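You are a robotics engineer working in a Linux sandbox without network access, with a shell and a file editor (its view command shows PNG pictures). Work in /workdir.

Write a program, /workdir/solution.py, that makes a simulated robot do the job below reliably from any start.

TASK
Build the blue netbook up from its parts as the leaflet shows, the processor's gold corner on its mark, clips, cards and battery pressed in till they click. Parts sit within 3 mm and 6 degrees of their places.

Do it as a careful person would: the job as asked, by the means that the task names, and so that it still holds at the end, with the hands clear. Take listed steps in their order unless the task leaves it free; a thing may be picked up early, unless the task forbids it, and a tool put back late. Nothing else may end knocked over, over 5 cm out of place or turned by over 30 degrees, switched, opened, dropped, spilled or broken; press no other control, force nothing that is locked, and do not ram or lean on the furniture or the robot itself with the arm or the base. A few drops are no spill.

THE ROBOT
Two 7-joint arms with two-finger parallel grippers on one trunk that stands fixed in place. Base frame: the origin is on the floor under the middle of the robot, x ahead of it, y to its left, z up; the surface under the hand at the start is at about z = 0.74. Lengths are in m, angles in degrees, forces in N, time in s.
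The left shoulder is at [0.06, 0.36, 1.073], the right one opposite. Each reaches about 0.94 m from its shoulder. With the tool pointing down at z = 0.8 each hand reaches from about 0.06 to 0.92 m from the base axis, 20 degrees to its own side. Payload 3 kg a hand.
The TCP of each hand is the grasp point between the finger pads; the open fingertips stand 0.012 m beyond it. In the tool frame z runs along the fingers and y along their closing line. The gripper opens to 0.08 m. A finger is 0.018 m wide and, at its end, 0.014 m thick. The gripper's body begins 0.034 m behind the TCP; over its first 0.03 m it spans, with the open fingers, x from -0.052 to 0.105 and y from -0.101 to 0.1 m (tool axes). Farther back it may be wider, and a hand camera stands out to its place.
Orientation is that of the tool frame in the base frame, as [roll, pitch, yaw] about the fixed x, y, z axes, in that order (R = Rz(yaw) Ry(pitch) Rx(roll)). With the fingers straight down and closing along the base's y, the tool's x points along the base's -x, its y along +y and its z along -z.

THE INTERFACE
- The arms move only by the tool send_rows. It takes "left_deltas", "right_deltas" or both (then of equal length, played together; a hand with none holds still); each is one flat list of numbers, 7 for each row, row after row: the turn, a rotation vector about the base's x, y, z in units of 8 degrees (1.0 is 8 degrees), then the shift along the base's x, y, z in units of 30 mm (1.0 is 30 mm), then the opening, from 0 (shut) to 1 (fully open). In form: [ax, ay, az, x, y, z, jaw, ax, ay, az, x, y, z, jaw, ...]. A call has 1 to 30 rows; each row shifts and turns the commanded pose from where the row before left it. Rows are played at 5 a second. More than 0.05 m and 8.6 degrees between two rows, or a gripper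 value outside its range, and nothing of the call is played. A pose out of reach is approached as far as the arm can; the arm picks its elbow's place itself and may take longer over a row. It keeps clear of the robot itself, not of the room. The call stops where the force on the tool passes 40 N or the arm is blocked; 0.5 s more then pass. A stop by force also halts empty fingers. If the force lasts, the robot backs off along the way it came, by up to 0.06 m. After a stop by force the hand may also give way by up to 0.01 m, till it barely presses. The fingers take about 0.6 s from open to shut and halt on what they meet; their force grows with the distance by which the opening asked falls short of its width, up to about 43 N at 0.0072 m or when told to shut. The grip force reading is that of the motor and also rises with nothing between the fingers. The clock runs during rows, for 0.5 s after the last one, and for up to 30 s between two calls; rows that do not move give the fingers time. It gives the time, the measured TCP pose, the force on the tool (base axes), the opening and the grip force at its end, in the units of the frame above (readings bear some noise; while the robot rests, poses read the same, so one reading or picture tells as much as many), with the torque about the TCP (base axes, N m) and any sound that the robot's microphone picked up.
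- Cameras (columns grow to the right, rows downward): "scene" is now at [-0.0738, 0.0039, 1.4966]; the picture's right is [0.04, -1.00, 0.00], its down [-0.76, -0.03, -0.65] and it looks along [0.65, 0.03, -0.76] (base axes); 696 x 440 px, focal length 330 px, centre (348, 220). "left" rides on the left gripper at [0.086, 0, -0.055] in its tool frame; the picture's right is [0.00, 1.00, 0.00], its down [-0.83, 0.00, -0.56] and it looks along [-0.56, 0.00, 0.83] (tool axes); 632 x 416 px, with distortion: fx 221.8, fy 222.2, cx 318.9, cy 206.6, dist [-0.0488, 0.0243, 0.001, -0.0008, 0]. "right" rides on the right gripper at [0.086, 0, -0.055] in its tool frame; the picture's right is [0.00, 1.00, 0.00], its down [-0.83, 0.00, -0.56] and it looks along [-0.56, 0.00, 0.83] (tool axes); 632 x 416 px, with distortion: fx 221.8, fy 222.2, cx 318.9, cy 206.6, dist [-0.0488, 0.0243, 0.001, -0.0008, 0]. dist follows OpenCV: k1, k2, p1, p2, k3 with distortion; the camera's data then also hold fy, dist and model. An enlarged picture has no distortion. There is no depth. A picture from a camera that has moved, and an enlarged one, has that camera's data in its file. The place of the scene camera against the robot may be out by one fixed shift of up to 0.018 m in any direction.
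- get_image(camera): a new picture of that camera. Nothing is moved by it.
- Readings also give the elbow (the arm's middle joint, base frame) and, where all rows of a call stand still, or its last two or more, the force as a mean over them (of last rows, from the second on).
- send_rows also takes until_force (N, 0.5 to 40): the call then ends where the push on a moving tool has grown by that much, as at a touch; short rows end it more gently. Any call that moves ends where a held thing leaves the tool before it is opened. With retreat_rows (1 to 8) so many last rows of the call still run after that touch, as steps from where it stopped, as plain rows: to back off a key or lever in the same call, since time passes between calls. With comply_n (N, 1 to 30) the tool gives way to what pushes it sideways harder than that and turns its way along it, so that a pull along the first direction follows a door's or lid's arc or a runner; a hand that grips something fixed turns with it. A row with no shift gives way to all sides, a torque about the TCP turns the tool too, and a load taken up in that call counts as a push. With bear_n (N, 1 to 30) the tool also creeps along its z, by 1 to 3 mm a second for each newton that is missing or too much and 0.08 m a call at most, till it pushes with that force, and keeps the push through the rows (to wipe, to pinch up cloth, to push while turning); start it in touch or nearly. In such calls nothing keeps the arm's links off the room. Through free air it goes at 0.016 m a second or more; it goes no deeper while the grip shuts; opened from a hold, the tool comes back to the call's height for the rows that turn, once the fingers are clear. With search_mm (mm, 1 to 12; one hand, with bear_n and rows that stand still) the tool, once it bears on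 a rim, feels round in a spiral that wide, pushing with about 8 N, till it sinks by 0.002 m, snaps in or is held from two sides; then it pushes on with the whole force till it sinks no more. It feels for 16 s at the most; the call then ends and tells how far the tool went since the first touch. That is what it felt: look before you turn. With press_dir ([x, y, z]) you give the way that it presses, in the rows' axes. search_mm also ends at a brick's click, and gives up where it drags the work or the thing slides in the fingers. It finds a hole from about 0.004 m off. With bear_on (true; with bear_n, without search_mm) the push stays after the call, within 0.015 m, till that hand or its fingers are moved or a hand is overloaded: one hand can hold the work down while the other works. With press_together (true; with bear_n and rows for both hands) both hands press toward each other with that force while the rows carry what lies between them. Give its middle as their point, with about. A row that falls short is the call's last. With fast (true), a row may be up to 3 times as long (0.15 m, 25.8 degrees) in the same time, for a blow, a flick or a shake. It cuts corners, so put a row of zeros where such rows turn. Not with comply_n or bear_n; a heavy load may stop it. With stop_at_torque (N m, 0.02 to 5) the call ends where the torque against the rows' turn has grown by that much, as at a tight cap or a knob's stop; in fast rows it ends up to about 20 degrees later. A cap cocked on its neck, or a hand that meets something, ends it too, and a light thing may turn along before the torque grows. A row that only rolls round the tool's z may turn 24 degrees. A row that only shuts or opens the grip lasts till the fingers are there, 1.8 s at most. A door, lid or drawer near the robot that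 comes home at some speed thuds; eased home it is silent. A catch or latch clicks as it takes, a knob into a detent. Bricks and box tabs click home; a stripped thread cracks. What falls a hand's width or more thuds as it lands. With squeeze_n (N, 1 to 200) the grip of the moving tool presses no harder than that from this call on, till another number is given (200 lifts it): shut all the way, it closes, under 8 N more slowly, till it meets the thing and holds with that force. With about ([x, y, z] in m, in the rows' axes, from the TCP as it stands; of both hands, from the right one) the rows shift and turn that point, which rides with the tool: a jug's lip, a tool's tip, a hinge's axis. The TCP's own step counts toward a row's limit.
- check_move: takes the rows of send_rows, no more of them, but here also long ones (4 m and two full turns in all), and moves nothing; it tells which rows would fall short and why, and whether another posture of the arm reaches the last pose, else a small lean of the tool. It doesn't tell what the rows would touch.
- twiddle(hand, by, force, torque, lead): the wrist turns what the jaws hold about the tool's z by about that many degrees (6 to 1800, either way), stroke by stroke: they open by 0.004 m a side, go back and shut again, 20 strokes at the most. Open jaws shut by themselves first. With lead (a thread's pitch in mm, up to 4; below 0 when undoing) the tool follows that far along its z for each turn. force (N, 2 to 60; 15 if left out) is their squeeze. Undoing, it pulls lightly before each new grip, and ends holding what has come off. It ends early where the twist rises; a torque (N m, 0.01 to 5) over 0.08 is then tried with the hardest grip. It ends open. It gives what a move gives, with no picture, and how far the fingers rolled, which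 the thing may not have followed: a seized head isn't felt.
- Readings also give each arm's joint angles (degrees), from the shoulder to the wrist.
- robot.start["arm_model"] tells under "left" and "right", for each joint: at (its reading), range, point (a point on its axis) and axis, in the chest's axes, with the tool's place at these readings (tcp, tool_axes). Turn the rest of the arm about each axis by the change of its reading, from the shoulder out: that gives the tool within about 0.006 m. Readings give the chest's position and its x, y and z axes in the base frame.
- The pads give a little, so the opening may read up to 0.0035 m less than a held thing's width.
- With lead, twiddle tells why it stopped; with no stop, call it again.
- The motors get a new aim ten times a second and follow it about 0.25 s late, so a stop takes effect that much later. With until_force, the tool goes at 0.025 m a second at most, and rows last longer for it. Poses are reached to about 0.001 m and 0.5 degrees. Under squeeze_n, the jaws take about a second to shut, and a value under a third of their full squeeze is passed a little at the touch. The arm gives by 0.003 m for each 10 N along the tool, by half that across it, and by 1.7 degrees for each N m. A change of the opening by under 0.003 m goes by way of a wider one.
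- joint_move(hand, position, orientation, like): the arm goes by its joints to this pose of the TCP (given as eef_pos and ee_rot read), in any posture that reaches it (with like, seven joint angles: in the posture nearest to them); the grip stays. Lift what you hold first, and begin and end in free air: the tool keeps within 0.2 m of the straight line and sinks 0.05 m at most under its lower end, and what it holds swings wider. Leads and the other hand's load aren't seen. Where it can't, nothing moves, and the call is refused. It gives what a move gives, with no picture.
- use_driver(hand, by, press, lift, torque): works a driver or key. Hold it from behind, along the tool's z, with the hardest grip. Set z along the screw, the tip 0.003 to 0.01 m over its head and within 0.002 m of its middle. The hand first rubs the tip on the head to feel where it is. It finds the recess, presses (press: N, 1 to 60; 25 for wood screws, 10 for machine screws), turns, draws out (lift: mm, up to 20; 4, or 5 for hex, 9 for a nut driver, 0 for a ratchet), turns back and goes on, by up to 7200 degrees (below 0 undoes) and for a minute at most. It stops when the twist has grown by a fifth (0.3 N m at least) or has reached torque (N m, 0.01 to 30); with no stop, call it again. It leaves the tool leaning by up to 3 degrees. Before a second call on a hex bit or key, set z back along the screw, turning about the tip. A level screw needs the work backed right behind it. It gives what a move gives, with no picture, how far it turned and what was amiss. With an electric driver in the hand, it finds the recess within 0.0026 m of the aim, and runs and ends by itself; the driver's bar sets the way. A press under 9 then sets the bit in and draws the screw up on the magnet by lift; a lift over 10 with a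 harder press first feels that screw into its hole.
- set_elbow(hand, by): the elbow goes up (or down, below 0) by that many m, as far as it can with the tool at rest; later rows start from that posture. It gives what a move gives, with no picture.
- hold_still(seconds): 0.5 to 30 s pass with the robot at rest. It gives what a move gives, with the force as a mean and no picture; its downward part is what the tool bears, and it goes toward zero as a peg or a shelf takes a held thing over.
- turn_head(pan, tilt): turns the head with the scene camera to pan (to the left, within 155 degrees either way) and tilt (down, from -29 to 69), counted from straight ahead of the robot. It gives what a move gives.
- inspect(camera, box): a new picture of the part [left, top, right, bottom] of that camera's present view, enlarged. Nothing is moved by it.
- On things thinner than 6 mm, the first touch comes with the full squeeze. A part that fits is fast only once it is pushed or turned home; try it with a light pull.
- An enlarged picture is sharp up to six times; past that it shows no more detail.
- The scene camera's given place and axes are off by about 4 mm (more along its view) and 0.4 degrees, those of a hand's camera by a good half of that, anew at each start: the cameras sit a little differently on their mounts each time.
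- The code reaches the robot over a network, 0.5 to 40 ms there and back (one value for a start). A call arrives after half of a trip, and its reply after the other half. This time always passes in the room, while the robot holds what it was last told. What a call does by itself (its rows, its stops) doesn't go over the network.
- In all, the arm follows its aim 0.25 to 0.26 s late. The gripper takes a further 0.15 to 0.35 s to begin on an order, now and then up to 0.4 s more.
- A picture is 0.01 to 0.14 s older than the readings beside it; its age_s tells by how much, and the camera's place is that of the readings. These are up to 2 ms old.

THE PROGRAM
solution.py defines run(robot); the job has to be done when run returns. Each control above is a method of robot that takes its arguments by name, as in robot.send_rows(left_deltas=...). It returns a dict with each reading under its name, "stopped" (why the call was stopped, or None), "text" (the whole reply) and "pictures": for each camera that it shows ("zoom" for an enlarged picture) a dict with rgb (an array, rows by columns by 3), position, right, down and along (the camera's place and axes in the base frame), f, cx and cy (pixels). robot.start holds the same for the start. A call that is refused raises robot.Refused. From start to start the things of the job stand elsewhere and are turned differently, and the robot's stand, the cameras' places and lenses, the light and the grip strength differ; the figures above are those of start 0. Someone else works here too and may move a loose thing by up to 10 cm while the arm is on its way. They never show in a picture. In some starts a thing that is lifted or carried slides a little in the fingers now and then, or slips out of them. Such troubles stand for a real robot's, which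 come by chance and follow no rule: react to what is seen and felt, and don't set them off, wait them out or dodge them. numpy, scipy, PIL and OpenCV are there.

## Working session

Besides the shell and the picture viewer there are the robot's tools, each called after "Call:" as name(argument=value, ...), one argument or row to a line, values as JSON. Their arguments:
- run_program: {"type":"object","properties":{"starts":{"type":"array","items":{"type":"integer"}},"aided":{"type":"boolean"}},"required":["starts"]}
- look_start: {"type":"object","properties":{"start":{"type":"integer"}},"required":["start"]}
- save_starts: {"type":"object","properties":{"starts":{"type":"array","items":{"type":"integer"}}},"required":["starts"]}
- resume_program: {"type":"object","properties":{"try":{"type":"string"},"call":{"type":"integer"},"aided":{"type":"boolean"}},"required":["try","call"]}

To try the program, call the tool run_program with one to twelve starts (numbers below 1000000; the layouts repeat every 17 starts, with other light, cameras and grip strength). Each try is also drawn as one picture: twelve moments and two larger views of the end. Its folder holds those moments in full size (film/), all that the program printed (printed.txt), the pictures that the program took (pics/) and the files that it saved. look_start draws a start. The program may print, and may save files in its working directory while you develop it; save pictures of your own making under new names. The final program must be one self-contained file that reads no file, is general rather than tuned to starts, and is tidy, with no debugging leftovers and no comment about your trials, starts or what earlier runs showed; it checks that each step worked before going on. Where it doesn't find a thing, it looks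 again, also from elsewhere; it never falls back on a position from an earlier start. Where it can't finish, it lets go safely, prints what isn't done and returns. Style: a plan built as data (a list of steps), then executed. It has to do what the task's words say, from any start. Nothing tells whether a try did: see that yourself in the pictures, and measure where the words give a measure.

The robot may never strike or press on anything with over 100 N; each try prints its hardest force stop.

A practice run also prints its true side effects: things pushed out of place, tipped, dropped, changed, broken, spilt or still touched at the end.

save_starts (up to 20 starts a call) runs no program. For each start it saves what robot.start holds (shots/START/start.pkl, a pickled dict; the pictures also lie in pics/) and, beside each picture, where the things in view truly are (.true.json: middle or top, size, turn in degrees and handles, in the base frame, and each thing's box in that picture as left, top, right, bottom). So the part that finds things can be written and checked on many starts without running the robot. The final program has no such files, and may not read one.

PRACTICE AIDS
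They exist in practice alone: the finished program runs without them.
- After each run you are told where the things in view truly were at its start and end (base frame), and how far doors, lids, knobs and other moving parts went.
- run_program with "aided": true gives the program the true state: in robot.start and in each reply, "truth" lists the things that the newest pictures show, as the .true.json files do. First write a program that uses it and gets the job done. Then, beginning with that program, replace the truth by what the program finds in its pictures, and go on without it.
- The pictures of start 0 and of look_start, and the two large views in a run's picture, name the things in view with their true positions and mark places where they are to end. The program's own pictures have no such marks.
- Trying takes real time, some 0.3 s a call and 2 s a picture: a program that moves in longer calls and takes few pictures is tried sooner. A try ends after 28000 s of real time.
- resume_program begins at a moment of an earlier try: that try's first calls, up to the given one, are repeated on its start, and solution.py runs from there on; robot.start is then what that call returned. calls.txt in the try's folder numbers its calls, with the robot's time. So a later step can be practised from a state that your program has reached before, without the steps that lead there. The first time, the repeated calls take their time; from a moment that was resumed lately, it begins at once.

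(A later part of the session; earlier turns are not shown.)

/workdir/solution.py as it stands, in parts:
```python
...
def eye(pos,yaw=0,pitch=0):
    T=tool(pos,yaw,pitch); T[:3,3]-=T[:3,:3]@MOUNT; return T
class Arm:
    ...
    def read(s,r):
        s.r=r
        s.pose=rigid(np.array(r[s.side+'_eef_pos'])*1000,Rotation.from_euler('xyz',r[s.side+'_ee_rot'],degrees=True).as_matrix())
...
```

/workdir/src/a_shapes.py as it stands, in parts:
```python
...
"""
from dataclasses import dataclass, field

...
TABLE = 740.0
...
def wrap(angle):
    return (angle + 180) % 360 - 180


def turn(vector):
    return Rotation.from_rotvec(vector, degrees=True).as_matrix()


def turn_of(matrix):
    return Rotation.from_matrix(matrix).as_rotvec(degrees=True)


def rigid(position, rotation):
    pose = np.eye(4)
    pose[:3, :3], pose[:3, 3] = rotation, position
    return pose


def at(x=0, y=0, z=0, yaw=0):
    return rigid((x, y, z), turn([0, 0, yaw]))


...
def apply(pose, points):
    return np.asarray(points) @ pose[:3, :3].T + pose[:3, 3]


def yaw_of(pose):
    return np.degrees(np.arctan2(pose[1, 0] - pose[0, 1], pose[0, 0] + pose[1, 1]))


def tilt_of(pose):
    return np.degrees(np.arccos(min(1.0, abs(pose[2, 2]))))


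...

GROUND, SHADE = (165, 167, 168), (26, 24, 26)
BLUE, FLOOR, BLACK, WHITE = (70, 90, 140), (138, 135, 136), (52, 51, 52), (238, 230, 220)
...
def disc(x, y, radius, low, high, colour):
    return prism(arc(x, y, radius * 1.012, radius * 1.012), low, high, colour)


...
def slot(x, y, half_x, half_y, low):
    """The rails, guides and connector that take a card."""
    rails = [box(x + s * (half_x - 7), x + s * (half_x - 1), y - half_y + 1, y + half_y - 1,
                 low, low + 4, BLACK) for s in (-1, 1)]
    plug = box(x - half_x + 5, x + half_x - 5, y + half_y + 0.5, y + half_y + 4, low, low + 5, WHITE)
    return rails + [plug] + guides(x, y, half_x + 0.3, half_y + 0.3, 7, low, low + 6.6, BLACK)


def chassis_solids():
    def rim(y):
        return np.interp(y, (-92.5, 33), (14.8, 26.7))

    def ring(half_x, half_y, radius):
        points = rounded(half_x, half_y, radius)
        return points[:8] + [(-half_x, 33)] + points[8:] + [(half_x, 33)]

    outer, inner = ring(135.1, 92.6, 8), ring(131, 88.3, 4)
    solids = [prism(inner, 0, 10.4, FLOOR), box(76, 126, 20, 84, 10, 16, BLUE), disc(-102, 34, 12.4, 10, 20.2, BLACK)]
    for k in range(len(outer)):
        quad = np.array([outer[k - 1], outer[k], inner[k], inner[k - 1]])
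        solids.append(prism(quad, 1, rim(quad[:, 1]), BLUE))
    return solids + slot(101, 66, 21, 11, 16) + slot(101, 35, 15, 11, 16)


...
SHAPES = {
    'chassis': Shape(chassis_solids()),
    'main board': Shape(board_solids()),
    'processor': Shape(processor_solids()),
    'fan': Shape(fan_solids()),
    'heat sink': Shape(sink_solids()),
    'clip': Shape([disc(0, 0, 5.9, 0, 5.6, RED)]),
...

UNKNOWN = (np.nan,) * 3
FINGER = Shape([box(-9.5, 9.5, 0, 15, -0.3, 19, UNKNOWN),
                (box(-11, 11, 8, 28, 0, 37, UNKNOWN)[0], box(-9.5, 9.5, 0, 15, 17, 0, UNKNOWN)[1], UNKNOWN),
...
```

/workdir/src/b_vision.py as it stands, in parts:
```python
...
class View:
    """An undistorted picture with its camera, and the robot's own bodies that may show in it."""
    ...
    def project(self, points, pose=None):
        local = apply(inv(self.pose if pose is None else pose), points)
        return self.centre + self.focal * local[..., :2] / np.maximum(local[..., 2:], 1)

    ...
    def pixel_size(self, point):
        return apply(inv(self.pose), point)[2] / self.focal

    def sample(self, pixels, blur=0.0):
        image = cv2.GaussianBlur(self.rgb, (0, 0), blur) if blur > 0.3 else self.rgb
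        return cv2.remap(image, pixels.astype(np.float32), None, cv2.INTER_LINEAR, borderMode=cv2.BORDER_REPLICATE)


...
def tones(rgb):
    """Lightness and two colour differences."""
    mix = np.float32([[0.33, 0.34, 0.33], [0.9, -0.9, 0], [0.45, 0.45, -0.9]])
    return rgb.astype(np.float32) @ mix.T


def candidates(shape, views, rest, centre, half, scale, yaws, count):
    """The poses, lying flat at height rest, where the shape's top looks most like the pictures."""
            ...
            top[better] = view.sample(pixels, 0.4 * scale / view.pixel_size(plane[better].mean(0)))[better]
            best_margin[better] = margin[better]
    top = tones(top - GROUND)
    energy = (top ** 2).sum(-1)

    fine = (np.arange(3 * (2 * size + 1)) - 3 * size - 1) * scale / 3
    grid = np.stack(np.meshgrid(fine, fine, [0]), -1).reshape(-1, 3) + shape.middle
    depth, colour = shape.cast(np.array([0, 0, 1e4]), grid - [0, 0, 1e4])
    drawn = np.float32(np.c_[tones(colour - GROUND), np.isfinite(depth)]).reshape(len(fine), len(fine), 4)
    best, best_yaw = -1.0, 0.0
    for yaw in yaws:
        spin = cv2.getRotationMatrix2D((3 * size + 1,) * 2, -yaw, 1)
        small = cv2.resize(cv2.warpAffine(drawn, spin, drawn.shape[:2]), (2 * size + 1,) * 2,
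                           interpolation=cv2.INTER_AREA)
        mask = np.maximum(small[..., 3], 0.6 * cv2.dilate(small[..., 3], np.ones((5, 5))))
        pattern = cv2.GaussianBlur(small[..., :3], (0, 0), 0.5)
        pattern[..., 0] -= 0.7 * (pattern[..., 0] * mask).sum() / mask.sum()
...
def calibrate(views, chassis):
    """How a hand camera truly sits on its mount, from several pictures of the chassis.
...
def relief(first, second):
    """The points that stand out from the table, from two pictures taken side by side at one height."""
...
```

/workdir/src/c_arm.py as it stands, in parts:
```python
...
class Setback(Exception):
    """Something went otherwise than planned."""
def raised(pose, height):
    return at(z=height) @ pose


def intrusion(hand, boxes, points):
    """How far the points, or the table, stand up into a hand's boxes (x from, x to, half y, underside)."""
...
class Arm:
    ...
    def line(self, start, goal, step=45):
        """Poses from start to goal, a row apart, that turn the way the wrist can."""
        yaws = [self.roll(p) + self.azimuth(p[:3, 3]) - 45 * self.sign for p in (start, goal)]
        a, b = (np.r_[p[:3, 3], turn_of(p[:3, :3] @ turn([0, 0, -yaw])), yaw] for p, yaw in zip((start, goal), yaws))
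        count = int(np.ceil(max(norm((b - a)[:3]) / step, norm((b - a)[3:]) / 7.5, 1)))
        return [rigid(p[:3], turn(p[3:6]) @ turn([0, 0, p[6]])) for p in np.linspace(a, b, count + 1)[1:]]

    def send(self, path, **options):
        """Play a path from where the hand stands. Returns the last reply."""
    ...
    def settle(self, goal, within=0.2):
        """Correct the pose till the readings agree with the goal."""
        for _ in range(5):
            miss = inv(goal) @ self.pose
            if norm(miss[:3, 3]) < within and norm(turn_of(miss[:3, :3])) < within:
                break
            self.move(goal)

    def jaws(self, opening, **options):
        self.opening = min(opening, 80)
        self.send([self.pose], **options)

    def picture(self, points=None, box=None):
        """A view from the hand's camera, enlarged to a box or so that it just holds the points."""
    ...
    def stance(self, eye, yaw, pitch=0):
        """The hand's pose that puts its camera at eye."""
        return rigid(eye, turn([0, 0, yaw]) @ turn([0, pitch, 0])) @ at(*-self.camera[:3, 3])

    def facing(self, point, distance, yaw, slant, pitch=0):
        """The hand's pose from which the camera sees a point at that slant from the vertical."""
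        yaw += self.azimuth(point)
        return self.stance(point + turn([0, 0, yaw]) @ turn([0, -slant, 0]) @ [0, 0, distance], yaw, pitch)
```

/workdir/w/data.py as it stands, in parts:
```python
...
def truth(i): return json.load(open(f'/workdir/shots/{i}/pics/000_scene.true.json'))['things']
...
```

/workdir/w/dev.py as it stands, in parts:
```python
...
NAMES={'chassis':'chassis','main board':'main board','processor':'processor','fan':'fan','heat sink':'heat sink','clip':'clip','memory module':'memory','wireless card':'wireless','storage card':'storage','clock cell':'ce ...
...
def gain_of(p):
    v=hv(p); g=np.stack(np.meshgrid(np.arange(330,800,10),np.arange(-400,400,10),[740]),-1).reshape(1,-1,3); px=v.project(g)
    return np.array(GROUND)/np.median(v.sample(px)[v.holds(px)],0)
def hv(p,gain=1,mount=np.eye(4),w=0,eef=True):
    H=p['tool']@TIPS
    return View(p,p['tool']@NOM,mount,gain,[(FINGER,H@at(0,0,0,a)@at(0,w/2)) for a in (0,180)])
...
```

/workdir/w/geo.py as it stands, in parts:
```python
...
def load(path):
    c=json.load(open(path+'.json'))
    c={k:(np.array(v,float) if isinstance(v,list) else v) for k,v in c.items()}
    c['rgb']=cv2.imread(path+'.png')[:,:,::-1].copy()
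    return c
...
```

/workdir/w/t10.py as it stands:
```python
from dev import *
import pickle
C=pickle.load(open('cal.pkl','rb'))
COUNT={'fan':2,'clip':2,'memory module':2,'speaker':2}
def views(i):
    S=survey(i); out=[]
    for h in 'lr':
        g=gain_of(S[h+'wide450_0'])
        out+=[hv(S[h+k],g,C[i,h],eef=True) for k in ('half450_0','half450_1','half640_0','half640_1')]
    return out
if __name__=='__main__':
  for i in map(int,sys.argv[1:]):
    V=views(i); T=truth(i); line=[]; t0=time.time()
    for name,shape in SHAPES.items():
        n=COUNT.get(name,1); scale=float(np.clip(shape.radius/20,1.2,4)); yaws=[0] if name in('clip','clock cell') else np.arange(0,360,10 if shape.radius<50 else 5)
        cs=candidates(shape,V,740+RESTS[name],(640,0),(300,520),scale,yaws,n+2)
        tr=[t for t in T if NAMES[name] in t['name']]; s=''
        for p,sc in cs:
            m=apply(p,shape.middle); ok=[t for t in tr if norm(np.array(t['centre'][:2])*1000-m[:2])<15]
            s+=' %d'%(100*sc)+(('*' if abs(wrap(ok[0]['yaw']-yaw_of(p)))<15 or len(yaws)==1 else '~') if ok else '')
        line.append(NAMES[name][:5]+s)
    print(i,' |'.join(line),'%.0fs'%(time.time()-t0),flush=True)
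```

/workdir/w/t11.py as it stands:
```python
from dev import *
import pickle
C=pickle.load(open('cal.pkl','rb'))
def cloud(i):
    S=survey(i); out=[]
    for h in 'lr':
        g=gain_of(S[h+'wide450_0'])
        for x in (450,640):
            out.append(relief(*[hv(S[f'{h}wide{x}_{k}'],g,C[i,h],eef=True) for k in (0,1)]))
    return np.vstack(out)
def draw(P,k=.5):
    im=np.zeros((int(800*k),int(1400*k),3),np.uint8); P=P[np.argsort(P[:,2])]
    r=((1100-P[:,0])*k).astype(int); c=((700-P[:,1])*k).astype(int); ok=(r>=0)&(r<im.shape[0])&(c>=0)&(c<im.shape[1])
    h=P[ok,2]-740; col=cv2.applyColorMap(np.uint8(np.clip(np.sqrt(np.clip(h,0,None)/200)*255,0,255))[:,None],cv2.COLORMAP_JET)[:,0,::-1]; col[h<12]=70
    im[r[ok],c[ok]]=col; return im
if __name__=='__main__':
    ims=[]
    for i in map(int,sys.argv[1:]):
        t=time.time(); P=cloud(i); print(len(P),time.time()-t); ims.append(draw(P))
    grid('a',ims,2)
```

```bash
cd /workdir && python3 - <<'E'
s=open('src/a_shapes.py').read()
s=s.replace("UNKNOWN = (np.nan,) * 3\n","").replace("GROUND, SHADE = (165, 167, 168), (26, 24, 26)","GROUND, SHADE, UNKNOWN = (165, 167, 168), (26, 24, 26), (np.nan,) * 3")
s=s.replace("    return solids + slot(101, 66,","    pins = [disc(-103 + 18 * s, 64 + 8 * s, 1.7, 17, 23.2, UNKNOWN) for s in (-1, 1)]\n    return solids + pins + slot(101, 66,")
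s=s.replace("    drawn = np.float32(np.c_[tones(colour - GROUND)","    drawn = np.float32(np.c_[tones(np.nan_to_num(colour - GROUND))")
open('src/a_shapes.py','w').write(s)
s=open('src/b_vision.py').read()
s=s.replace("    drawn = np.float32(np.c_[tones(colour - GROUND), np.isfinite(depth)]).reshape(len(fine), len(fine), 4)","    drawn = np.c_[tones(np.nan_to_num(colour - GROUND)), np.isfinite(depth)]\n    drawn = np.float32(drawn).reshape(len(fine), len(fine), 4)")
open('src/b_vision.py','w').write(s)
E
cat > src/d_plan.py <<'E'


# ---------------------------------------------------------------- the job

@dataclass(frozen=True)
class Kind:
    """What is known of a sort of part.

    grips: where the fingertips go (x, y, z), the yaw of their closing line from the part's y, and the width there.
    rest: how high it is laid out. twins: in how many turns it looks much the same. turns: in how many it fits.
    """
    grips: tuple = ()
    rest: float = 0
    twins: int = 2
    turns: int = 1


KINDS = {
    'chassis': Kind(),
    'main board': Kind(((0, 0, 7.4, 90, 55.6), (0, 0, -1, 0, 56)), rest=11),
    'processor': Kind(((0, 0, -0.5, 0, 30), (0, 0, -0.5, 90, 30)), rest=11, twins=4),
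    'fan': Kind(((0, 2, 4, 90, 52), (0, 0, 4, 0, 50)), twins=8),
    'heat sink': Kind(((0, 70, 1.8, 90, 9), (0, 52, 1.8, 90, 9)), rest=6, twins=1),
    'clip': Kind(((0, 0, 1, 0, 12),), twins=1, turns=24),
    'memory module': Kind(((0, 0, 0.3, 0, 30),), rest=11),
    'wireless card': Kind(((0, 0, 0.3, 0, 22),), rest=11),
    'storage card': Kind(((0, 0, 0.3, 0, 22),), rest=11),
    'clock cell': Kind(((0, 0, 0.8, 0, 20),), rest=11, twins=1, turns=24),
    'USB board': Kind(((-3.5, 0, 3.7, 90, 15.2),), rest=11),
    'speaker': Kind(((0, 0, 4.5, 0, 22),), twins=1, turns=2),
    'battery': Kind(((0, 0, 5.5, 0, 42),)),
}


@dataclass(frozen=True)
class Step:
    """One part to put in. seat: its place in its base. rim: how far over that its pins or guides begin."""
    part: str
    base: str
    seat: tuple
    rim: float
    click: bool = False


PLAN = [
    Step('main board', 'chassis', (0, -10, 11.6), 6.4),
    Step('processor', 'main board', (0, 0, 3.6), 1.8),
    Step('fan', 'chassis', (-40, 46.9, 10), 7.8),
    Step('fan', 'chassis', (40, 46.9, 10), 7.8),
    Step('heat sink', 'main board', (0, 0, 7.1), 6.1),
    Step('clip', 'main board', (-26, 0, 8.7), 4.5, click=True),
    Step('clip', 'main board', (26, 0, 8.7), 4.5, click=True),
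    Step('memory module', 'main board', (-70, 6, 4), 2.6, click=True),
    Step('memory module', 'main board', (70, 6, 4), 2.6, click=True),
    Step('wireless card', 'chassis', (101, 35, 20), 2.6, click=True),
    Step('storage card', 'chassis', (101, 66, 20), 2.6, click=True),
    Step('clock cell', 'chassis', (-102, 34, 18), 2.2),
    Step('USB board', 'chassis', (-103, 64, 17), 6.2),
    Step('speaker', 'chassis', (-105, -66, 10), 7.8),
    Step('speaker', 'chassis', (105, -66, 10), 7.8),
    Step('battery', 'chassis', (0, -64, 10), 4.5, click=True),
]
E
cat > src/e_bench.py <<'E'


# ---------------------------------------------------------------- the bench

FIXED = 0.02


@dataclass(eq=False)
class Thing:
    name: str
    pose: np.ndarray
    built_in: bool = False

    @property
    def shape(self):
        return SHAPES[self.name]

    @property
    def middle(self):
        return apply(self.pose, self.shape.middle)

    def corners(self, margin=0, pose=None):
        (x0, y0, z0), (x1, y1, z1) = self.shape.low - [margin, margin, 0], self.shape.high + [margin, margin, 0]
        corners = [(x, y, z) for x in (x0, x1) for y in (y0, y1) for z in (z0, z1)]
        return apply(self.pose if pose is None else pose, corners)

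    def covers(self, points, margin=0):
        local = apply(inv(self.pose), points)[..., :2]
        return ((local > self.shape.low[:2] - margin) & (local < self.shape.high[:2] + margin)).all(-1)


def recognise(name, pose, views, spread, others=()):
    """Fit a part in each of the turns in which it looks much the same, and keep the best."""
    shape, twins = SHAPES[name], KINDS[name].twins
    about = at(*shape.middle)
    fits = [fit(shape, pose @ about @ at(yaw=360 * k / twins) @ inv(about), views, spread, others)
            for k in range(twins)]
    return max(fits, key=lambda found: found[1])


def doubt(name, shift, rise, tilt, yaw):
    """The spread of a part's pose; a round part's yaw is of no account."""
    return np.array([shift, shift, rise, tilt, tilt, FIXED if KINDS[name].turns > 2 else yaw])


def detect(name, views, centre, half, count):
    """The likeliest places of a sort of part, as (merit, thing), the best first."""
    shape, kind = SHAPES[name], KINDS[name]
    scale = float(np.clip(shape.radius / 18, 1.5, 5))
    yaws = [0] if kind.turns > 2 else np.arange(0, 360 / kind.turns, 12 if shape.radius < 50 else 5)
    spread = doubt(name, scale + 1, 1, FIXED, 5 if shape.radius < 50 else 2.5)
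    if name in ('main board', 'heat sink'):
        spread[2:5] = 4, 4, 2
    found = []
    for pose, score in candidates(shape, views, TABLE + kind.rest, centre, half, scale, yaws, count):
        middle = apply(pose, shape.middle)
        showing = [view for view in views if view.holds(view.project(middle))]
        showing.sort(key=lambda view: view.pixel_size(middle) + 0.003 * norm(view.project(middle) - [316, 207]))
        if showing:
            pose, share = recognise(name, pose, showing[:2], spread)
            if share > 0.4:
                found.append((score + share, Thing(name, pose)))
    return sorted(found, key=lambda item: -item[0])


class Bench:
    """What lies on the table, and how to get about over it and look at it."""

    def __init__(self, robot):
        self.arms = [Arm(robot, 'left'), Arm(robot, 'right')]
        self.things, self.cloud, self.chassis = [], np.zeros((0, 3)), None

    def bodies(self, but=None):
        return [(thing.shape, thing.pose) for thing in self.things if thing is not but]

    def obstacles(self, but=None, over=0):
        points = [apply(pose, shape.points) for shape, pose in self.bodies(but)]
        return np.vstack([self.cloud[self.cloud[:, 2] > TABLE + over], *points])

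    def park(self, arm):
        home = at(330, 500 * arm.sign, 990)
        if norm(arm.pose[:3, 3] - home[:3, 3]) > 30:
            self.cross(arm, home)

    def travel(self, arm, goal, load=None):
        self.park(self.arms[arm is self.arms[0]])
        self.cross(arm, goal, load)

    def cross(self, arm, goal, load=None):
        """Go up, across and down to a pose, by the lowest way that is clear."""
        boxes, level = [*HAND_BODY, (-15, 15, arm.opening / 2 + 25, -15)], TABLE + 50
        if load:
            low, high = (f(apply(inv(arm.pose), load.corners(8)), 0) for f in (np.min, np.max))
            boxes.append((low[0], high[0], max(-low[1], high[1]), low[2] - 10))
            level -= min(low[2], 0)
        points, best = self.obstacles(load)[::3], (np.inf, None, None)
        for lift in range(0, 200, 25):
            ends = [raised(pose, max(0, level + lift - pose[2, 3])) for pose in (arm.pose, goal)]
            for stops in (ends, [ends[0], at(-100) @ ends[0], at(-100) @ ends[1], ends[1]]):
                path = [pose for a, b in zip(stops, stops[1:]) for pose in arm.line(a, b)]
                if stops is ends or all(np.isfinite(arm.strain(pose)) for pose in stops[1:-1]):
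                    worst = max(0, *(intrusion(pose, boxes, points) for pose in path))
                    if worst + lift / 20 < best[0]:
                        best = worst + lift / 20, ends[0], path
            if best[0] <= (lift + 25) / 20:
                break
        _, above, path = best
        legs = [arm.line(arm.pose, above, 25)] if above[2, 3] > arm.pose[2, 3] + 2 else []
        legs += [path] + ([arm.line(path[-1], goal, 20)] if path[-1][2, 3] > goal[2, 3] + 2 else [])
        for leg in legs:
            if arm.send(leg)['stopped']:
                raise Setback('the hand was stopped on its way')

    def sight(self, arm, point, distance, yaws=(0, 40, -40, 80, -80)):
        """Bring the camera over a point."""
        points = self.obstacles()
        for slant in (15, 28, 40):
            for yaw in yaws:
                pose = arm.facing(point, distance, yaw, slant)
                if np.isfinite(arm.strain(pose)) and intrusion(pose, HAND_BODY, points) < -10:
                    return self.travel(arm, pose)
        raise Setback('there is no good view of it')

    def overlook(self, arm, shift=0):
        """Pictures of one side of the table: pairs of whole ones, and enlarged ones."""
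        pairs, details = [], []
        arm.opening = 0
        for x, pitch in ((450, 14), (640, 3)):
            self.travel(arm, arm.stance((x - shift, (230 - shift) * arm.sign, 1100), 0, pitch))
            first = arm.picture(box=(0, 0, 632, 416))
            details += [arm.picture(box=(left, 40, left + 320, 250)) for left in (20, 296)]
            arm.move(at(35, -35 * arm.sign) @ arm.pose)
            pairs.append((first, arm.picture(box=(0, 0, 632, 416))))
        return pairs, details

    def tune(self, arm, pairs, details):
        """Take the table's colour for the camera's white balance, and the chassis for how it is mounted."""
        grid = np.stack(np.meshgrid(np.arange(330, 800, 10), np.arange(-400, 400, 10), [TABLE]), -1)[:, :, 0]
        pixels = pairs[0][0].project(grid)
        arm.gain = GROUND / np.median(pairs[0][0].sample(pixels)[pairs[0][0].holds(pixels)], 0)
        views = [*details, *pairs[0], *pairs[1]]
        for view in views:
            view.rgb *= arm.gain
        found = detect('chassis', details, (600, 0), (260, 300), 4)
        if not found:
            raise Setback("the chassis isn't seen")
        chassis, shots = found[0][1], [pair[0] for pair in pairs]
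        for yaw, distance, slant, pitch in ((60, 240, 22, 0), (-30, 260, 25, 20), (-120, 240, 22, 0)):
            self.travel(arm, arm.facing(chassis.middle, distance, yaw * arm.sign, slant, pitch))
            shots.append(arm.picture(chassis.corners(5)))
        arm.mount, chassis.pose, miss = calibrate(shots, raised(chassis.pose, TABLE - chassis.pose[2, 3]))
        if miss > 1:
            raise Setback("the camera couldn't be set against the chassis")
        for view in views:
            view.pose = view.given @ arm.mount
        chassis.built_in, self.chassis = True, chassis

    def survey(self, shift=0):
        """Find all the loose parts, and what else stands on the table."""
        pairs, views, first = [], [], self.chassis is None
        for arm in self.arms:
            wide, details = self.overlook(arm, shift)
            if first:
                self.tune(arm, wide, details)
            pairs, views = pairs + wide, views + details
        self.views = views
        self.things = [thing for thing in self.things if thing.built_in] or [self.chassis]
        wanted = Counter(step.part for step in PLAN) - Counter(thing.name for thing in self.things)
        found = [item for name in wanted for item in detect(name, views, (640, 0), (300, 520), wanted[name] + 2)]
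        for _, thing in sorted(found, key=lambda item: -item[0]):
            if wanted[thing.name] and not any(norm(thing.middle - other.middle) < 20 for other in self.things):
                wanted[thing.name] -= 1
                self.things.append(thing)
        cloud = np.vstack([relief(*pair) for pair in pairs])
        cloud = cloud[cloud[:, 2] > TABLE + 18]
        for thing in self.things:
            cloud = cloud[~thing.covers(cloud, 10) | (cloud[:, 2] > TABLE + 60)]
        cells, counts = np.unique(np.rint(cloud / 5), axis=0, return_counts=True)
        self.cloud = cells[counts > 2] * 5

    def examine(self, thing, arm):
        """Look at a loose part from close by, and round about if it isn't where it was. Returns the view."""
        for _ in range(3):
            self.sight(arm, thing.middle, 160 + 0.8 * thing.shape.radius)
            view = arm.picture(thing.corners(20))
            pose, share = recognise(thing.name, thing.pose, [view], doubt(thing.name, 2, 0.3, 0.3, 2),
                                    self.bodies(thing))
            if share > 0.55:
                thing.pose = pose
                return view
            self.sight(arm, thing.middle, 300)
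            view = arm.picture(thing.corners(120))
            found = [other for _, other in detect(thing.name, [view], thing.middle[:2], (130, 130), 3)
                     if not any(norm(other.middle - known.middle) < 20 for known in self.things if known is not thing)]
            if not found:
                break
            thing.pose = found[0].pose
        self.things.remove(thing)
        raise Setback(f"the {thing.name} isn't where it was")

    def follow(self, base, views, load=None):
        """Bring the place of the chassis and all in it up to date, and then that of a base in it."""
        before = self.chassis.pose
        after, share = fit(self.chassis.shape, before, views, doubt('chassis', 1.5, FIXED, FIXED, 0.5),
                           self.bodies(self.chassis))
        if share < 0.5:
            raise Setback('the chassis has moved')
        for thing in self.things:
            if thing.built_in:
                thing.pose = after @ inv(before) @ thing.pose
        if base is not self.chassis:
            base.pose = fit(base.shape, base.pose, views, doubt(base.name, 0.3, FIXED, FIXED, 0.15),
                            self.bodies(base))[0]
E
cat > src/f_build.py <<'E'


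# ---------------------------------------------------------------- building

@dataclass
class Move:
    """A way to take a part from where it lies to a goal: with which arm, and the hand's pose at either end."""
    cost: float
    arm: Arm
    width: float
    pick: np.ndarray
    turn_in: float
    drop: float


def fingers(opening, margin):
    return (-9 - margin, 9 + margin, opening / 2 + 14 + margin, 0), (-12, 12, opening / 2 + 28, 24)


def holds(kind):
    """Every way to hold a sort of part, as (cost, the hand's pose on the part, width)."""
    for rank, (x, y, z, yaw, width) in enumerate(kind.grips):
        for pitch in (0, 8, -8, 15, -15, 22, -22):
            lean = rigid((-4 * np.sign(pitch), 0, 9 * abs(np.sin(np.radians(pitch)))), turn([0, pitch, 0]))
            for flip in (0, 180):
                yield rank + abs(pitch) / 10, at(x, y, z, yaw + flip) @ lean, width


class Builder(Bench):
    """Takes the parts and puts them in."""

    def choose(self, thing, start, goal):
        """The best way to take a part from one pose to another, or None."""
        kind, best = KINDS[thing.name], None
        spins = np.arange(kind.turns) * 360 / kind.turns
        near = [[p[norm(p[:, :2] - pose[:2, 3], axis=1) < reach] for p, reach in
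                 ((self.obstacles(thing), 260), (self.obstacles(thing, 35), 140))] for pose in (start, goal)]

        def rate(arm, hand, end, opening, margin):
            strain = arm.strain(hand) + tilt_of(hand) / 20
            if not np.isfinite(strain) or intrusion(hand, HAND_BODY, near[end][0]) > 0:
                return np.inf, np.inf
            return strain, max(0, intrusion(hand, fingers(opening, margin), near[end][1]))

        for cost, hold, width in sorted(holds(kind), key=lambda item: item[0]):
            for arm in self.arms:
                if best and cost > best.cost:
                    break
                picks = [(*rate(arm, start @ at(yaw=spin) @ hold, 0, width + 8, 1), spin) for spin in spins]
                picks = [(strain, spin) for strain, blocked, spin in picks if not blocked]
                if not picks:
                    continue
                places = [(*rate(arm, goal @ at(yaw=spin) @ hold, 1, width + 4, 0.4), spin) for spin in spins]
                places = [(strain + drop, spin, drop) for strain, drop, spin in places if drop < 8]
                if places and (not best or cost + min(picks)[0] + min(places)[0] < best.cost):
                    (a, spin), (b, end_spin, drop) = min(picks), min(places)
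                    best = Move(cost + a + b, arm, width, at(yaw=spin) @ hold, end_spin - spin, drop)
        return best

    def take(self, thing, move, view):
        arm, shape = move.arm, thing.shape
        arm.opening = move.width + 8
        self.travel(arm, raised(thing.pose @ move.pick, 30))
        close = arm.picture(apply(thing.pose, np.clip(thing.corners(8, np.eye(4)), move.pick[:3, 3] - 60,
                                                      move.pick[:3, 3] + 60)))
        views, others = [view, close], self.bodies(thing)
        pose, share = fit(shape, thing.pose, views, doubt(thing.name, 1, 1.5, 1, 1), others)
        note('two views', share, six(pose) - [0, 0, TABLE, 0, 0, 0], tilt_of(pose))
        for level in (TABLE, TABLE + 11):
            if abs(pose[2, 3] - level) < 1 and tilt_of(pose) < 2 and thing.name != 'heat sink':
                flat = at(*pose[:2, 3], level, yaw_of(pose))
                pose, share = fit(shape, flat, [close], doubt(thing.name, 0.5, FIXED, FIXED, 0.3), others)
        thing.pose = pose
        grasp = pose @ move.pick
        arm.move(raised(grasp, 10), 10)
        arm.settle(raised(grasp, 10), 0.4)
        reply = arm.move(grasp, 2, until_force=4)
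        note('down', reply['stopped'], six(inv(grasp) @ arm.pose))
        arm.settle(grasp, 0.25)
        arm.jaws(0, squeeze_n=20)
        note('grip', arm.width, move.width, six(inv(grasp) @ arm.pose), arm.force)
        held = inv(arm.pose) @ thing.pose
        arm.move(raised(arm.pose, 15), 5)
        thing.pose = arm.pose @ held
        note('lifted', arm.width)
        if abs(arm.width - move.width + 1) > 3:
            raise Setback(f"the {thing.name} wasn't gripped")
        return held

    def put(self, thing, move, held, step, base):
        arm = move.arm

        def goal(height):
            return base.pose @ at(*step.seat, move.turn_in) @ at(z=height) @ inv(held)

        self.travel(arm, goal(25), thing)
        for height in (max(step.rim, move.drop) + 3,) * 2:
            thing.pose = arm.pose @ held
            seat = base.pose @ at(*step.seat)
            region = np.vstack([apply(p, np.clip(thing.corners(10, np.eye(4)), move.pick[:3, 3] - 60,
                                                 move.pick[:3, 3] + 60)) for p in (thing.pose,)])
            views = [arm.picture(self.chassis.corners()), arm.picture(region)]
            before = base.pose
            self.follow(base, views)
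            pose, share = fit(thing.shape, thing.pose, views, doubt(thing.name, 0.7, 0.1, 0.5, 1), self.bodies(thing))
            note('hover', six(inv(before) @ base.pose), share, six(inv(thing.pose) @ pose), arm.width)
            held = inv(arm.pose) @ pose
            arm.move(goal(height), 5)
            arm.settle(goal(height), 0.15)
        for depth in np.arange(height - 2, move.drop - 3, -2):
            reply = arm.move(goal(max(depth, move.drop - 1.5)), 1, until_force=3)
            note(' lower', six(inv(goal(0) @ held) @ arm.pose @ held), arm.force, reply['stopped'])
            if reply['stopped']:
                break
        thing.pose = arm.pose @ held
        arm.jaws(move.width + 4)
        note('open', arm.width, six(inv(goal(0)) @ arm.pose), arm.force)
        arm.move(raised(arm.pose, 30), 6)
        thing.pose, thing.built_in = goal(0) @ held, True
        self.check(thing, arm, step, base, move)
        if step.click:
            top = raised(goal(0) @ inv(move.pick @ held), 0)
            tips = at(*apply(thing.pose, [0, 0, thing.shape.high[2]]), yaw_of(arm.pose))
            arm.jaws(0, squeeze_n=200)
            arm.move(raised(tips, 8), 10)
            arm.settle(raised(tips, 8), 0.4)
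            reply = arm.move(raised(tips, -3), 1, until_force=3)
            note('touch', six(inv(tips) @ arm.pose), arm.force, reply['stopped'], reply.get('sound'))
            for _ in range(4):
                reply = arm.move(raised(arm.pose, -2), 0.5, until_force=12)
                note('press', six(inv(tips) @ arm.pose), arm.force, reply['stopped'], 'click' in reply['text'])
                if 'click' in reply['text'] or arm.force[2] > 28:
                    break
            arm.move(raised(tips, 30), 10)
            self.check(thing, arm, step, base, move)

    def check(self, thing, arm, step, base, move):
        region = apply(thing.pose, np.clip(thing.corners(10, np.eye(4)), -70, 70))
        views = [arm.picture(region), arm.picture(self.chassis.corners())]
        pose, share = fit(thing.shape, thing.pose, views, doubt(thing.name, 1, 0.05, 0.05, 1), self.bodies(thing))
        note('check', share, six(inv(thing.pose) @ pose))

    def perform(self, step):
        base = next(thing for thing in self.things if thing.name == step.base)
        loose = [thing for thing in self.things if thing.name == step.part and not thing.built_in]
        if not loose:
            raise Setback(f"no {step.part} is seen")
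        thing = loose[0]
        move = self.choose(thing, thing.pose, base.pose @ at(*step.seat))
        if not move:
            raise Setback('no way')
        view = self.examine(thing, move.arm)
        move = self.choose(thing, thing.pose, base.pose @ at(*step.seat))
        note(step.part, move.arm.side, move.cost, six(move.pick), move.turn_in, move.drop)
        held = self.take(thing, move, view)
        self.put(thing, move, held, step, base)


def run(robot):
    builder = Builder(robot)
    builder.survey()
    for step in PLAN:
        try:
            builder.perform(step)
        except Setback as setback:
            note('FAILED', step.part, setback)
            for arm in builder.arms:
                arm.jaws(arm.width + 10)
    for arm in builder.arms:
        builder.park(arm)
E
sed -i 's/^from dataclasses import dataclass, field/from collections import Counter\nfrom dataclasses import dataclass/' src/a_shapes.py
cat > src/z_debug.py <<'E'


# ---------------------------------------------------------------- DEV ONLY
import pickle, time, traceback, sys
np.set_printoptions(suppress=True, precision=2, linewidth=250)
LOG, NOTES, FITS = [], [], []
def six(T): return np.r_[T[:3, 3], turn_of(T[:3, :3])]
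def note(*a):
    NOTES.append('%4d %4.0f ' % (len(LOG), next((l['reply']['time_s'] for l in LOG[::-1] if 'time_s' in l['reply']), 0)) + ' '.join('%.2f' % x if isinstance(x, float) else str(x) for x in a))
class Spy:
    def __init__(s, robot): s._r = robot; s.start = robot.start; s.Refused = robot.Refused
    def __getattr__(s, name):
        def call(**k):
            r = getattr(s._r, name)(**k)
            LOG.append(dict(name=name, args=k, reply={a: b for a, b in r.items() if a != 'pictures'}))
            return r
        return call
_view_init, _fit, _run = View.__init__, fit, run
def _vi(self, picture, given, mount, gain, robot):
    _view_init(self, picture, given, mount, gain, robot); self.call = len(LOG); self.gain = gain
View.__init__ = _vi
def fit(shape, pose, views, spread, others=()):
    r = _fit(shape, pose, views, spread, others); nm = {id(v): k for k, v in SHAPES.items()}
    FITS.append(dict(call=len(LOG), note=len(NOTES), by=sys._getframe(1).f_code.co_name, name=nm.get(id(shape)), start=pose, pose=r[0], share=r[1], spread=spread, others=[(nm.get(id(s)), p) for s, p in others],
                     views=[dict(call=v.call, pose=v.pose, given=v.given, gain=v.gain, robot=[p for _, p in v.robot]) for v in views]))
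    return r
def run(robot):
    t0 = time.time()
    try: _run(Spy(robot))
    except Exception: NOTES.append(traceback.format_exc()); print(traceback.format_exc()[-600:])
    finally:
        open('notes.txt', 'w').write('\n'.join(NOTES) + '\n'); pickle.dump(dict(log=LOG, fits=FITS), open('log.pkl', 'wb'))
        print('real %.0f cpu %.0f calls %d' % (time.time() - t0, time.process_time(), len(LOG)))
E
cat > build.sh <<'E'
#!/bin/bash
cd /workdir; cat src/[a-y]_*.py src/z_debug.py "$@" > solution.py; python3 -c "import ast;ast.parse(open('solution.py').read())" && wc -l solution.py
E
chmod +x build.sh; ./build.sh
cd w; cat > t14.py <<'E'
# offline: planner on the surveyed layouts
from t11 import *
import t10
class FakeRobot: pass
def bench(i):
    r=FakeRobot(); r.start=pickle.load(open(f'/workdir/shots/{i}/start.pkl','rb')); b=Builder(r)
    try: b.things,b.cloud=pickle.load(open(f'/tmp/b{i}.pkl','rb')); b.things=[Thing(*t) for t in b.things]; b.chassis=b.things[0]; return b
    except FileNotFoundError: pass
    S=survey(i); b.chassis=Thing('chassis',C[i],True)
    def overlook(arm,shift=0):
        h=arm.side[0]; g=gain_of(S[h+'wide450_0']); f=lambda k:hv(S[h+k],g,C[i,h])
        return [(f(f'wide{x}_0'),f(f'wide{x}_1')) for x in (450,640)],[f(k) for k in ('half450_0','half450_1','half640_0','half640_1')]
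    b.overlook=overlook; b.survey(); pickle.dump(([(t.name,t.pose,t.built_in) for t in b.things],b.cloud),open(f'/tmp/b{i}.pkl','wb')); return b
if __name__=='__main__':
  for i in map(int,sys.argv[1:]):
    b=bench(i); line=[]; T=truth(i); t0=time.time()
    for step in PLAN:
        base=next(t for t in b.things if t.name==step.base); loose=[t for t in b.things if t.name==step.part and not t.built_in]
        if not loose: line.append(step.part[:4]+' MISSING'); continue
        t=loose[0]; goal=base.pose@at(*step.seat); m=b.choose(t,t.pose,goal)
        ok=[x for x in T if NAMES[t.name] in x['name'] and norm(np.array(x['centre'][:2])*1000-t.middle[:2])<10]
        tag='' if ok or t.name=='battery' else '?'
        if ok and KINDS[t.name].turns==1 and abs(wrap(ok[0]['yaw']-yaw_of(t.pose)))>10: tag='~'
        line.append(step.part[:4]+tag+(' NONE%s'%t.middle[:2].round() if not m else ' %s%.0f'%(m.arm.side[0],m.cost)+('p%.0f'%tilt_of(m.pick) if tilt_of(m.pick)>1 else '')+('d%.0f'%m.drop if m.drop>.5 else '')))
        t.pose,t.built_in=goal,True
    print(i,len(b.cloud),'|'.join(line),'%.0fs'%(time.time()-t0),flush=True)
E
export OMP_NUM_THREADS=1 OPENBLAS_NUM_THREADS=1; (python3 t14.py 0 1 2 3 4 5 6 7 8 > o1.txt 2>&1 &  python3 t14.py 9 10 11 12 13 14 15 16 > o2.txt 2>&1; wait); cat o1.txt o2.txt
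```

```text
1078 solution.py
0 4584 main l0|proc l2d2|fan l0|fan l9p8d7|heat l1|clip r0|clip r0|memo l1d1|memo l1d1|wire l1d1|stor l6d6|cloc r1d1|USB  NONE[ 563. -248.]|spea r2d1|spea r2d1|batt NONE[757. 319.] 1s
1 3806 main l0|proc r2d2|fan l0|fan l9p8d7|heat l0|clip r3p8|clip r0|memo r4p15d1|memo l1d1|wire r3p15|stor l6d6|cloc r1d1|USB  NONE[ 661. -255.]|spea r1d1|spea r4p8|batt l2d2 1s
2 4532 main l0|proc r2d2|fan l0|fan NONE[904. 335.]|heat l0|clip r2p8|clip? l0|memo r1d1|memo l1d1|wire r1d1|stor r6d6|cloc r4p8d1|USB  NONE[ 663. -255.]|spea r2d1|spea r2p8|batt MISSING 1s
3 3881 main r0|proc r2d2|fan l0|fan l6p8d4|heat l0|clip l0|clip r3p8|memo l1d1|memo r1d1|wire r1d1|stor r6d6|cloc r1d1|USB  r3p8d1|spea r2d1|spea r1d1|batt NONE[816. 294.] 1s
4 4076 main l0|proc r2d2|fan l0|fan l9p8d7|heat l0|clip r3p8|clip r0|memo l1d1|memo l1d1|wire r1d1|stor l6d6|cloc l3d1|USB  NONE[ 639. -223.]|spea r2p8|spea r1d1|batt l4p22 1s
5 4391 main l1|proc r2d2|fan l0|fan l9p8d7|heat l0|clip l0|clip r0|memo r1d1|memo l1d1|wire r1d1|stor r6d6|cloc r1d1|USB  NONE[ 648. -284.]|spea r1d1|spea r2d1|batt l2d2 1s
6 4197 main NONE[ 475. -112.]|proc r2d2|fan l1|fan l5d4|heat l0|clip l0|clip l0|memo r1d1|memo l1d1|wire r1d1|stor l6d6|cloc r1d1|USB  NONE[ 610. -312.]|spea r3d1|spea r1d1|batt NONE[765. 195.] 1s
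7 4319 main l2|proc r2d2|fan l0|fan l9p8d7|heat l0|clip r0|clip r0|memo l1d1|memo r1d1|wire r1d1|stor r6d6|cloc r1d1|USB  r3d2|spea r1d1|spea MISSING|batt l4p22 1s
8 4253 main l0|proc r2d2|fan l0|fan NONE[857. 385.]|heat l0|clip l0|clip r0|memo l1d1|memo l3d1|wire r3p15|stor r6d6|cloc r3d1|USB  r4p15|spea r4p8|spea MISSING|batt l2d2 1s
9 4902 main l0|proc r2d2|fan l0|fan l5d4|heat l0|clip r0|clip l0|memo l1d1|memo r1d1|wire r1d1|stor l6d6|cloc r1d1|USB  r3d2|spea l1d1|spea r1d1|batt l3p15 1s
10 1720 main r6p22|proc r2d2|fan l1|fan l5d4|heat l0|clip r0|clip r0|memo r1d1|memo r1d1|wire r1d1|stor r6d6|cloc r1d1|USB  r3d2|spea r1d1|spea r1d1|batt NONE[866. 146.] 1s
11 4593 main l0|proc r2d2|fan l0|fan l9p8d7|heat l0|clip r0|clip r2|memo l1d1|memo l1d1|wire l3d1|stor l6d6|cloc l4p8d1|USB  NONE[ 644. -240.]|spea r1d1|spea NONE[ 875. -209.]|batt NONE[751. 332.] 2s
12 3654 main r3p8|proc r2d2|fan l0|fan l5d4|heat l0|clip r0|clip r0|memo r1d1|memo l1d1|wire r1d1|stor l6d6|cloc r1d1|USB  r3d2|spea r4p15d1|spea r1d1|batt l2d2 1s
13 3706 main r4p15|proc r2d2|fan l0|fan l9p8d7|heat l0|clip l0|clip l0|memo r4p15d1|memo r1d1|wire r2p8d1|stor r6d6|cloc r2d1|USB  NONE[ 706. -329.]|spea l1d1|spea r2d1|batt l2p8 1s
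14 4364 main l0|proc r3d2|fan l0|fan l7p8d4|heat l0|clip r0|clip NONE[ 536. -436.]|memo r2d1|memo r1d1|wire r1d1|stor r7d6|cloc r1d1|USB  r3d2|spea r1d1|spea r1d1|batt NONE[767. 196.] 1s
15 3539 main l2p8|proc r2d2|fan l0|fan l5d4|heat l0|clip r0|clip r2|memo r1d1|memo r1d1|wire r1d1|stor r6d6|cloc r1d1|USB  r4p22|spea r5p22|spea r1d1|batt l2d2 1s
16 4405 main l0|proc l2d2|fan l0|fan l9p8d7|heat l0|clip r0|clip r2p8|memo l1d1|memo l1d1|wire r1d1|stor l6d6|cloc r1d1|USB  MISSING|spea NONE[ 731. -115.]|spea r1d1|batt NONE[769. 292.] 1s
```

```bash
cd /workdir && python3 - <<'E'
s=open('src/d_plan.py').read()
s=s.replace("((0, 0, -0.5, 0, 30), (0, 0, -0.5, 90, 30))","((0, 0, 1.5, 0, 30), (0, 0, 1.5, 90, 30))")
s=s.replace("((0, 2, 4, 90, 52), (0, 0, 4, 0, 50))","((0, 2, 4, 90, 52), (0, -4.2, 5, 90, 52), (0, 0, 4, 0, 50))")
open('src/d_plan.py','w').write(s)
s=open('src/f_build.py').read()
s=s.replace("if abs(arm.width - move.width + 1) > 3:","if arm.width < move.width - 11 or arm.width < 3:")
s=s.replace("arm.jaws(move.width + 4)","arm.jaws(max(arm.width + 5, 0))")
open('src/f_build.py','w').write(s)
E
./build.sh
```

```text
1078 solution.py
```

Call:
run_program(
  starts=[9,12],
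)

```text
start 9: the program ran to its end; ended at 0 s after 1 calls; force stops 0; side effects: none; picture: runs/010_start9/film.png
truly, at the start (base frame, m): blue netbook chassis middle [0.455, 0.01, 0.753], turned 176.0 degrees; green main board middle [0.734, 0.029, 0.758], turned -101.0 degrees; netbook processor middle [0.656, -0.152, 0.753], turned -90.0 degrees; blower fan middle [0.673, 0.281, 0.745], turned 151.0 degrees; blower fan middle [0.637, 0.172, 0.745], turned -88.0 degrees; copper heat sink middle [0.429, 0.256, 0.749], turned -15.0 degrees; purple usb board middle [0.657, -0.268, 0.755], turned -90.0 degrees; yellow clock cell middle [0.657, -0.21, 0.753], turned -90.0 degrees; grey netbook speaker middle [0.403, -0.157, 0.745], turned 121.0 degrees; grey netbook speaker middle [0.812, -0.35, 0.745], turned -108.0 degrees; red retaining clip middle [0.698, -0.37, 0.743], turned -152.0 degrees; red retaining clip middle [0.635, -0.08, 0.743], turned -44.0 degrees; blue memory module middle [0.542, -0.164, 0.753], turned -90.0 degrees; blue memory module middle [0.543, -0.258, 0.753], turned -90.0 degrees; black storage card middle [0.599, -0.161, 0.753], turned -90.0 degrees; red wireless card middle [0.6, -0.251, 0.753], turned -90.0 degrees
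truly, at the end (base frame, m): blue netbook chassis middle [0.455, 0.01, 0.753], turned 176.0 degrees; green main board middle [0.734, 0.029, 0.758], turned -101.0 degrees; netbook processor middle [0.656, -0.152, 0.753], turned -90.0 degrees; blower fan middle [0.673, 0.281, 0.745], turned 151.0 degrees; blower fan middle [0.637, 0.172, 0.745], turned -88.0 degrees; copper heat sink middle [0.429, 0.256, 0.749], turned -15.0 degrees; purple usb board middle [0.657, -0.268, 0.755], turned -90.0 degrees; yellow clock cell middle [0.657, -0.21, 0.753], turned -90.0 degrees; grey netbook speaker middle [0.403, -0.157, 0.745], turned 121.0 degrees; grey netbook speaker middle [0.812, -0.35, 0.745], turned -108.0 degrees; red retaining clip middle [0.698, -0.37, 0.743], turned -152.0 degrees; red retaining clip middle [0.635, -0.08, 0.743], turned -44.0 degrees; blue memory module middle [0.542, -0.164, 0.753], turned -90.0 degrees; blue memory module middle [0.543, -0.258, 0.753], turned -90.0 degrees; black storage card middle [0.599, -0.161, 0.753], turned -90.0 degrees; red wireless card middle [0.6, -0.251, 0.753], turned -90.0 degrees
y", line 745, in park
    self.cross(arm, home)
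    ~~~~~~~~~~^^^^^^^^^^^
  File "solution.py", line 773, in cross
    if arm.send(leg)['stopped']:
       ~~~~~~~~^^^^^
  File "solution.py", line 558, in send
    reply = self.robot.send_rows(**{self.side + '_deltas': deltas}, **options)
  File "solution.py", line 1059, in call
    r = getattr(s._r, name)(**k)
           ~~~~~~~~~~~~^^
Refused: 1.00125 is not a number from 0 to 1

real 0 cpu 1 calls 0

start 12: the program ran to its end; ended at 861 s after 795 calls; force stops 0; side effects: none; picture: runs/010_start12/film.png
truly, at the start (base frame, m): blue netbook chassis middle [0.547, 0.049, 0.753], turned -179.0 degrees; green main board middle [0.791, -0.021, 0.758], turned -85.0 degrees; netbook processor middle [0.66, -0.096, 0.753], turned -81.0 degrees; blower fan middle [0.642, 0.294, 0.745], turned -102.0 degrees; blower fan middle [0.785, 0.194, 0.745], turned -85.0 degrees; copper heat sink middle [0.433, 0.238, 0.747], turned -89.0 degrees; purple usb board middle [0.678, -0.21, 0.755], turned -81.0 degrees; yellow clock cell middle [0.669, -0.153, 0.753], turned -81.0 degrees; grey netbook speaker middle [0.851, -0.189, 0.745], turned 174.0 degrees; grey netbook speaker middle [0.767, -0.276, 0.745], turned 34.0 degrees; red retaining clip middle [0.775, -0.167, 0.743], turned 32.0 degrees; red retaining clip middle [0.511, -0.286, 0.743], turned -70.0 degrees; blue memory module middle [0.549, -0.124, 0.753], turned -81.0 degrees; blue memory module middle [0.564, -0.217, 0.753], turned -81.0 degrees; black storage card middle [0.605, -0.112, 0.753], turned -81.0 degrees; red wireless card middle [0.619, -0.201, 0.753], turned -81.0 degrees
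truly, at the end (base frame, m): blue netbook chassis middle [0.555, 0.038, 0.753], turned -179.0 degrees; green main board middle [0.555, 0.047, 0.758], turned -179.0 degrees; netbook processor middle [0.556, 0.047, 0.757], turned -179.0 degrees; blower fan middle [0.516, -0.009, 0.755], turned -179.0 degrees; blower fan middle [0.596, -0.008, 0.755], turned -179.0 degrees; copper heat sink middle [0.556, 0.008, 0.757], turned -179.0 degrees; purple usb board middle [0.659, -0.024, 0.76], turned -179.0 degrees; yellow clock cell middle [0.657, 0.006, 0.76], turned -48.0 degrees; grey netbook speaker middle [0.658, 0.106, 0.755], turned -179.0 degrees; grey netbook speaker middle [0.447, 0.111, 0.755], turned -178.0 degrees; red retaining clip middle [0.529, 0.047, 0.764], turned -151.0 degrees; red retaining clip middle [0.581, 0.048, 0.764], turned 35.0 degrees; blue memory module middle [0.549, -0.124, 0.753], turned -81.0 degrees; blue memory module middle [0.625, 0.043, 0.758], turned -179.0 degrees; black storage card middle [0.455, -0.03, 0.762], turned -179.0 degrees; red wireless card middle [0.455, 0.001, 0.762], turned -179.0 degrees
real 1505 cpu 144 calls 795
```

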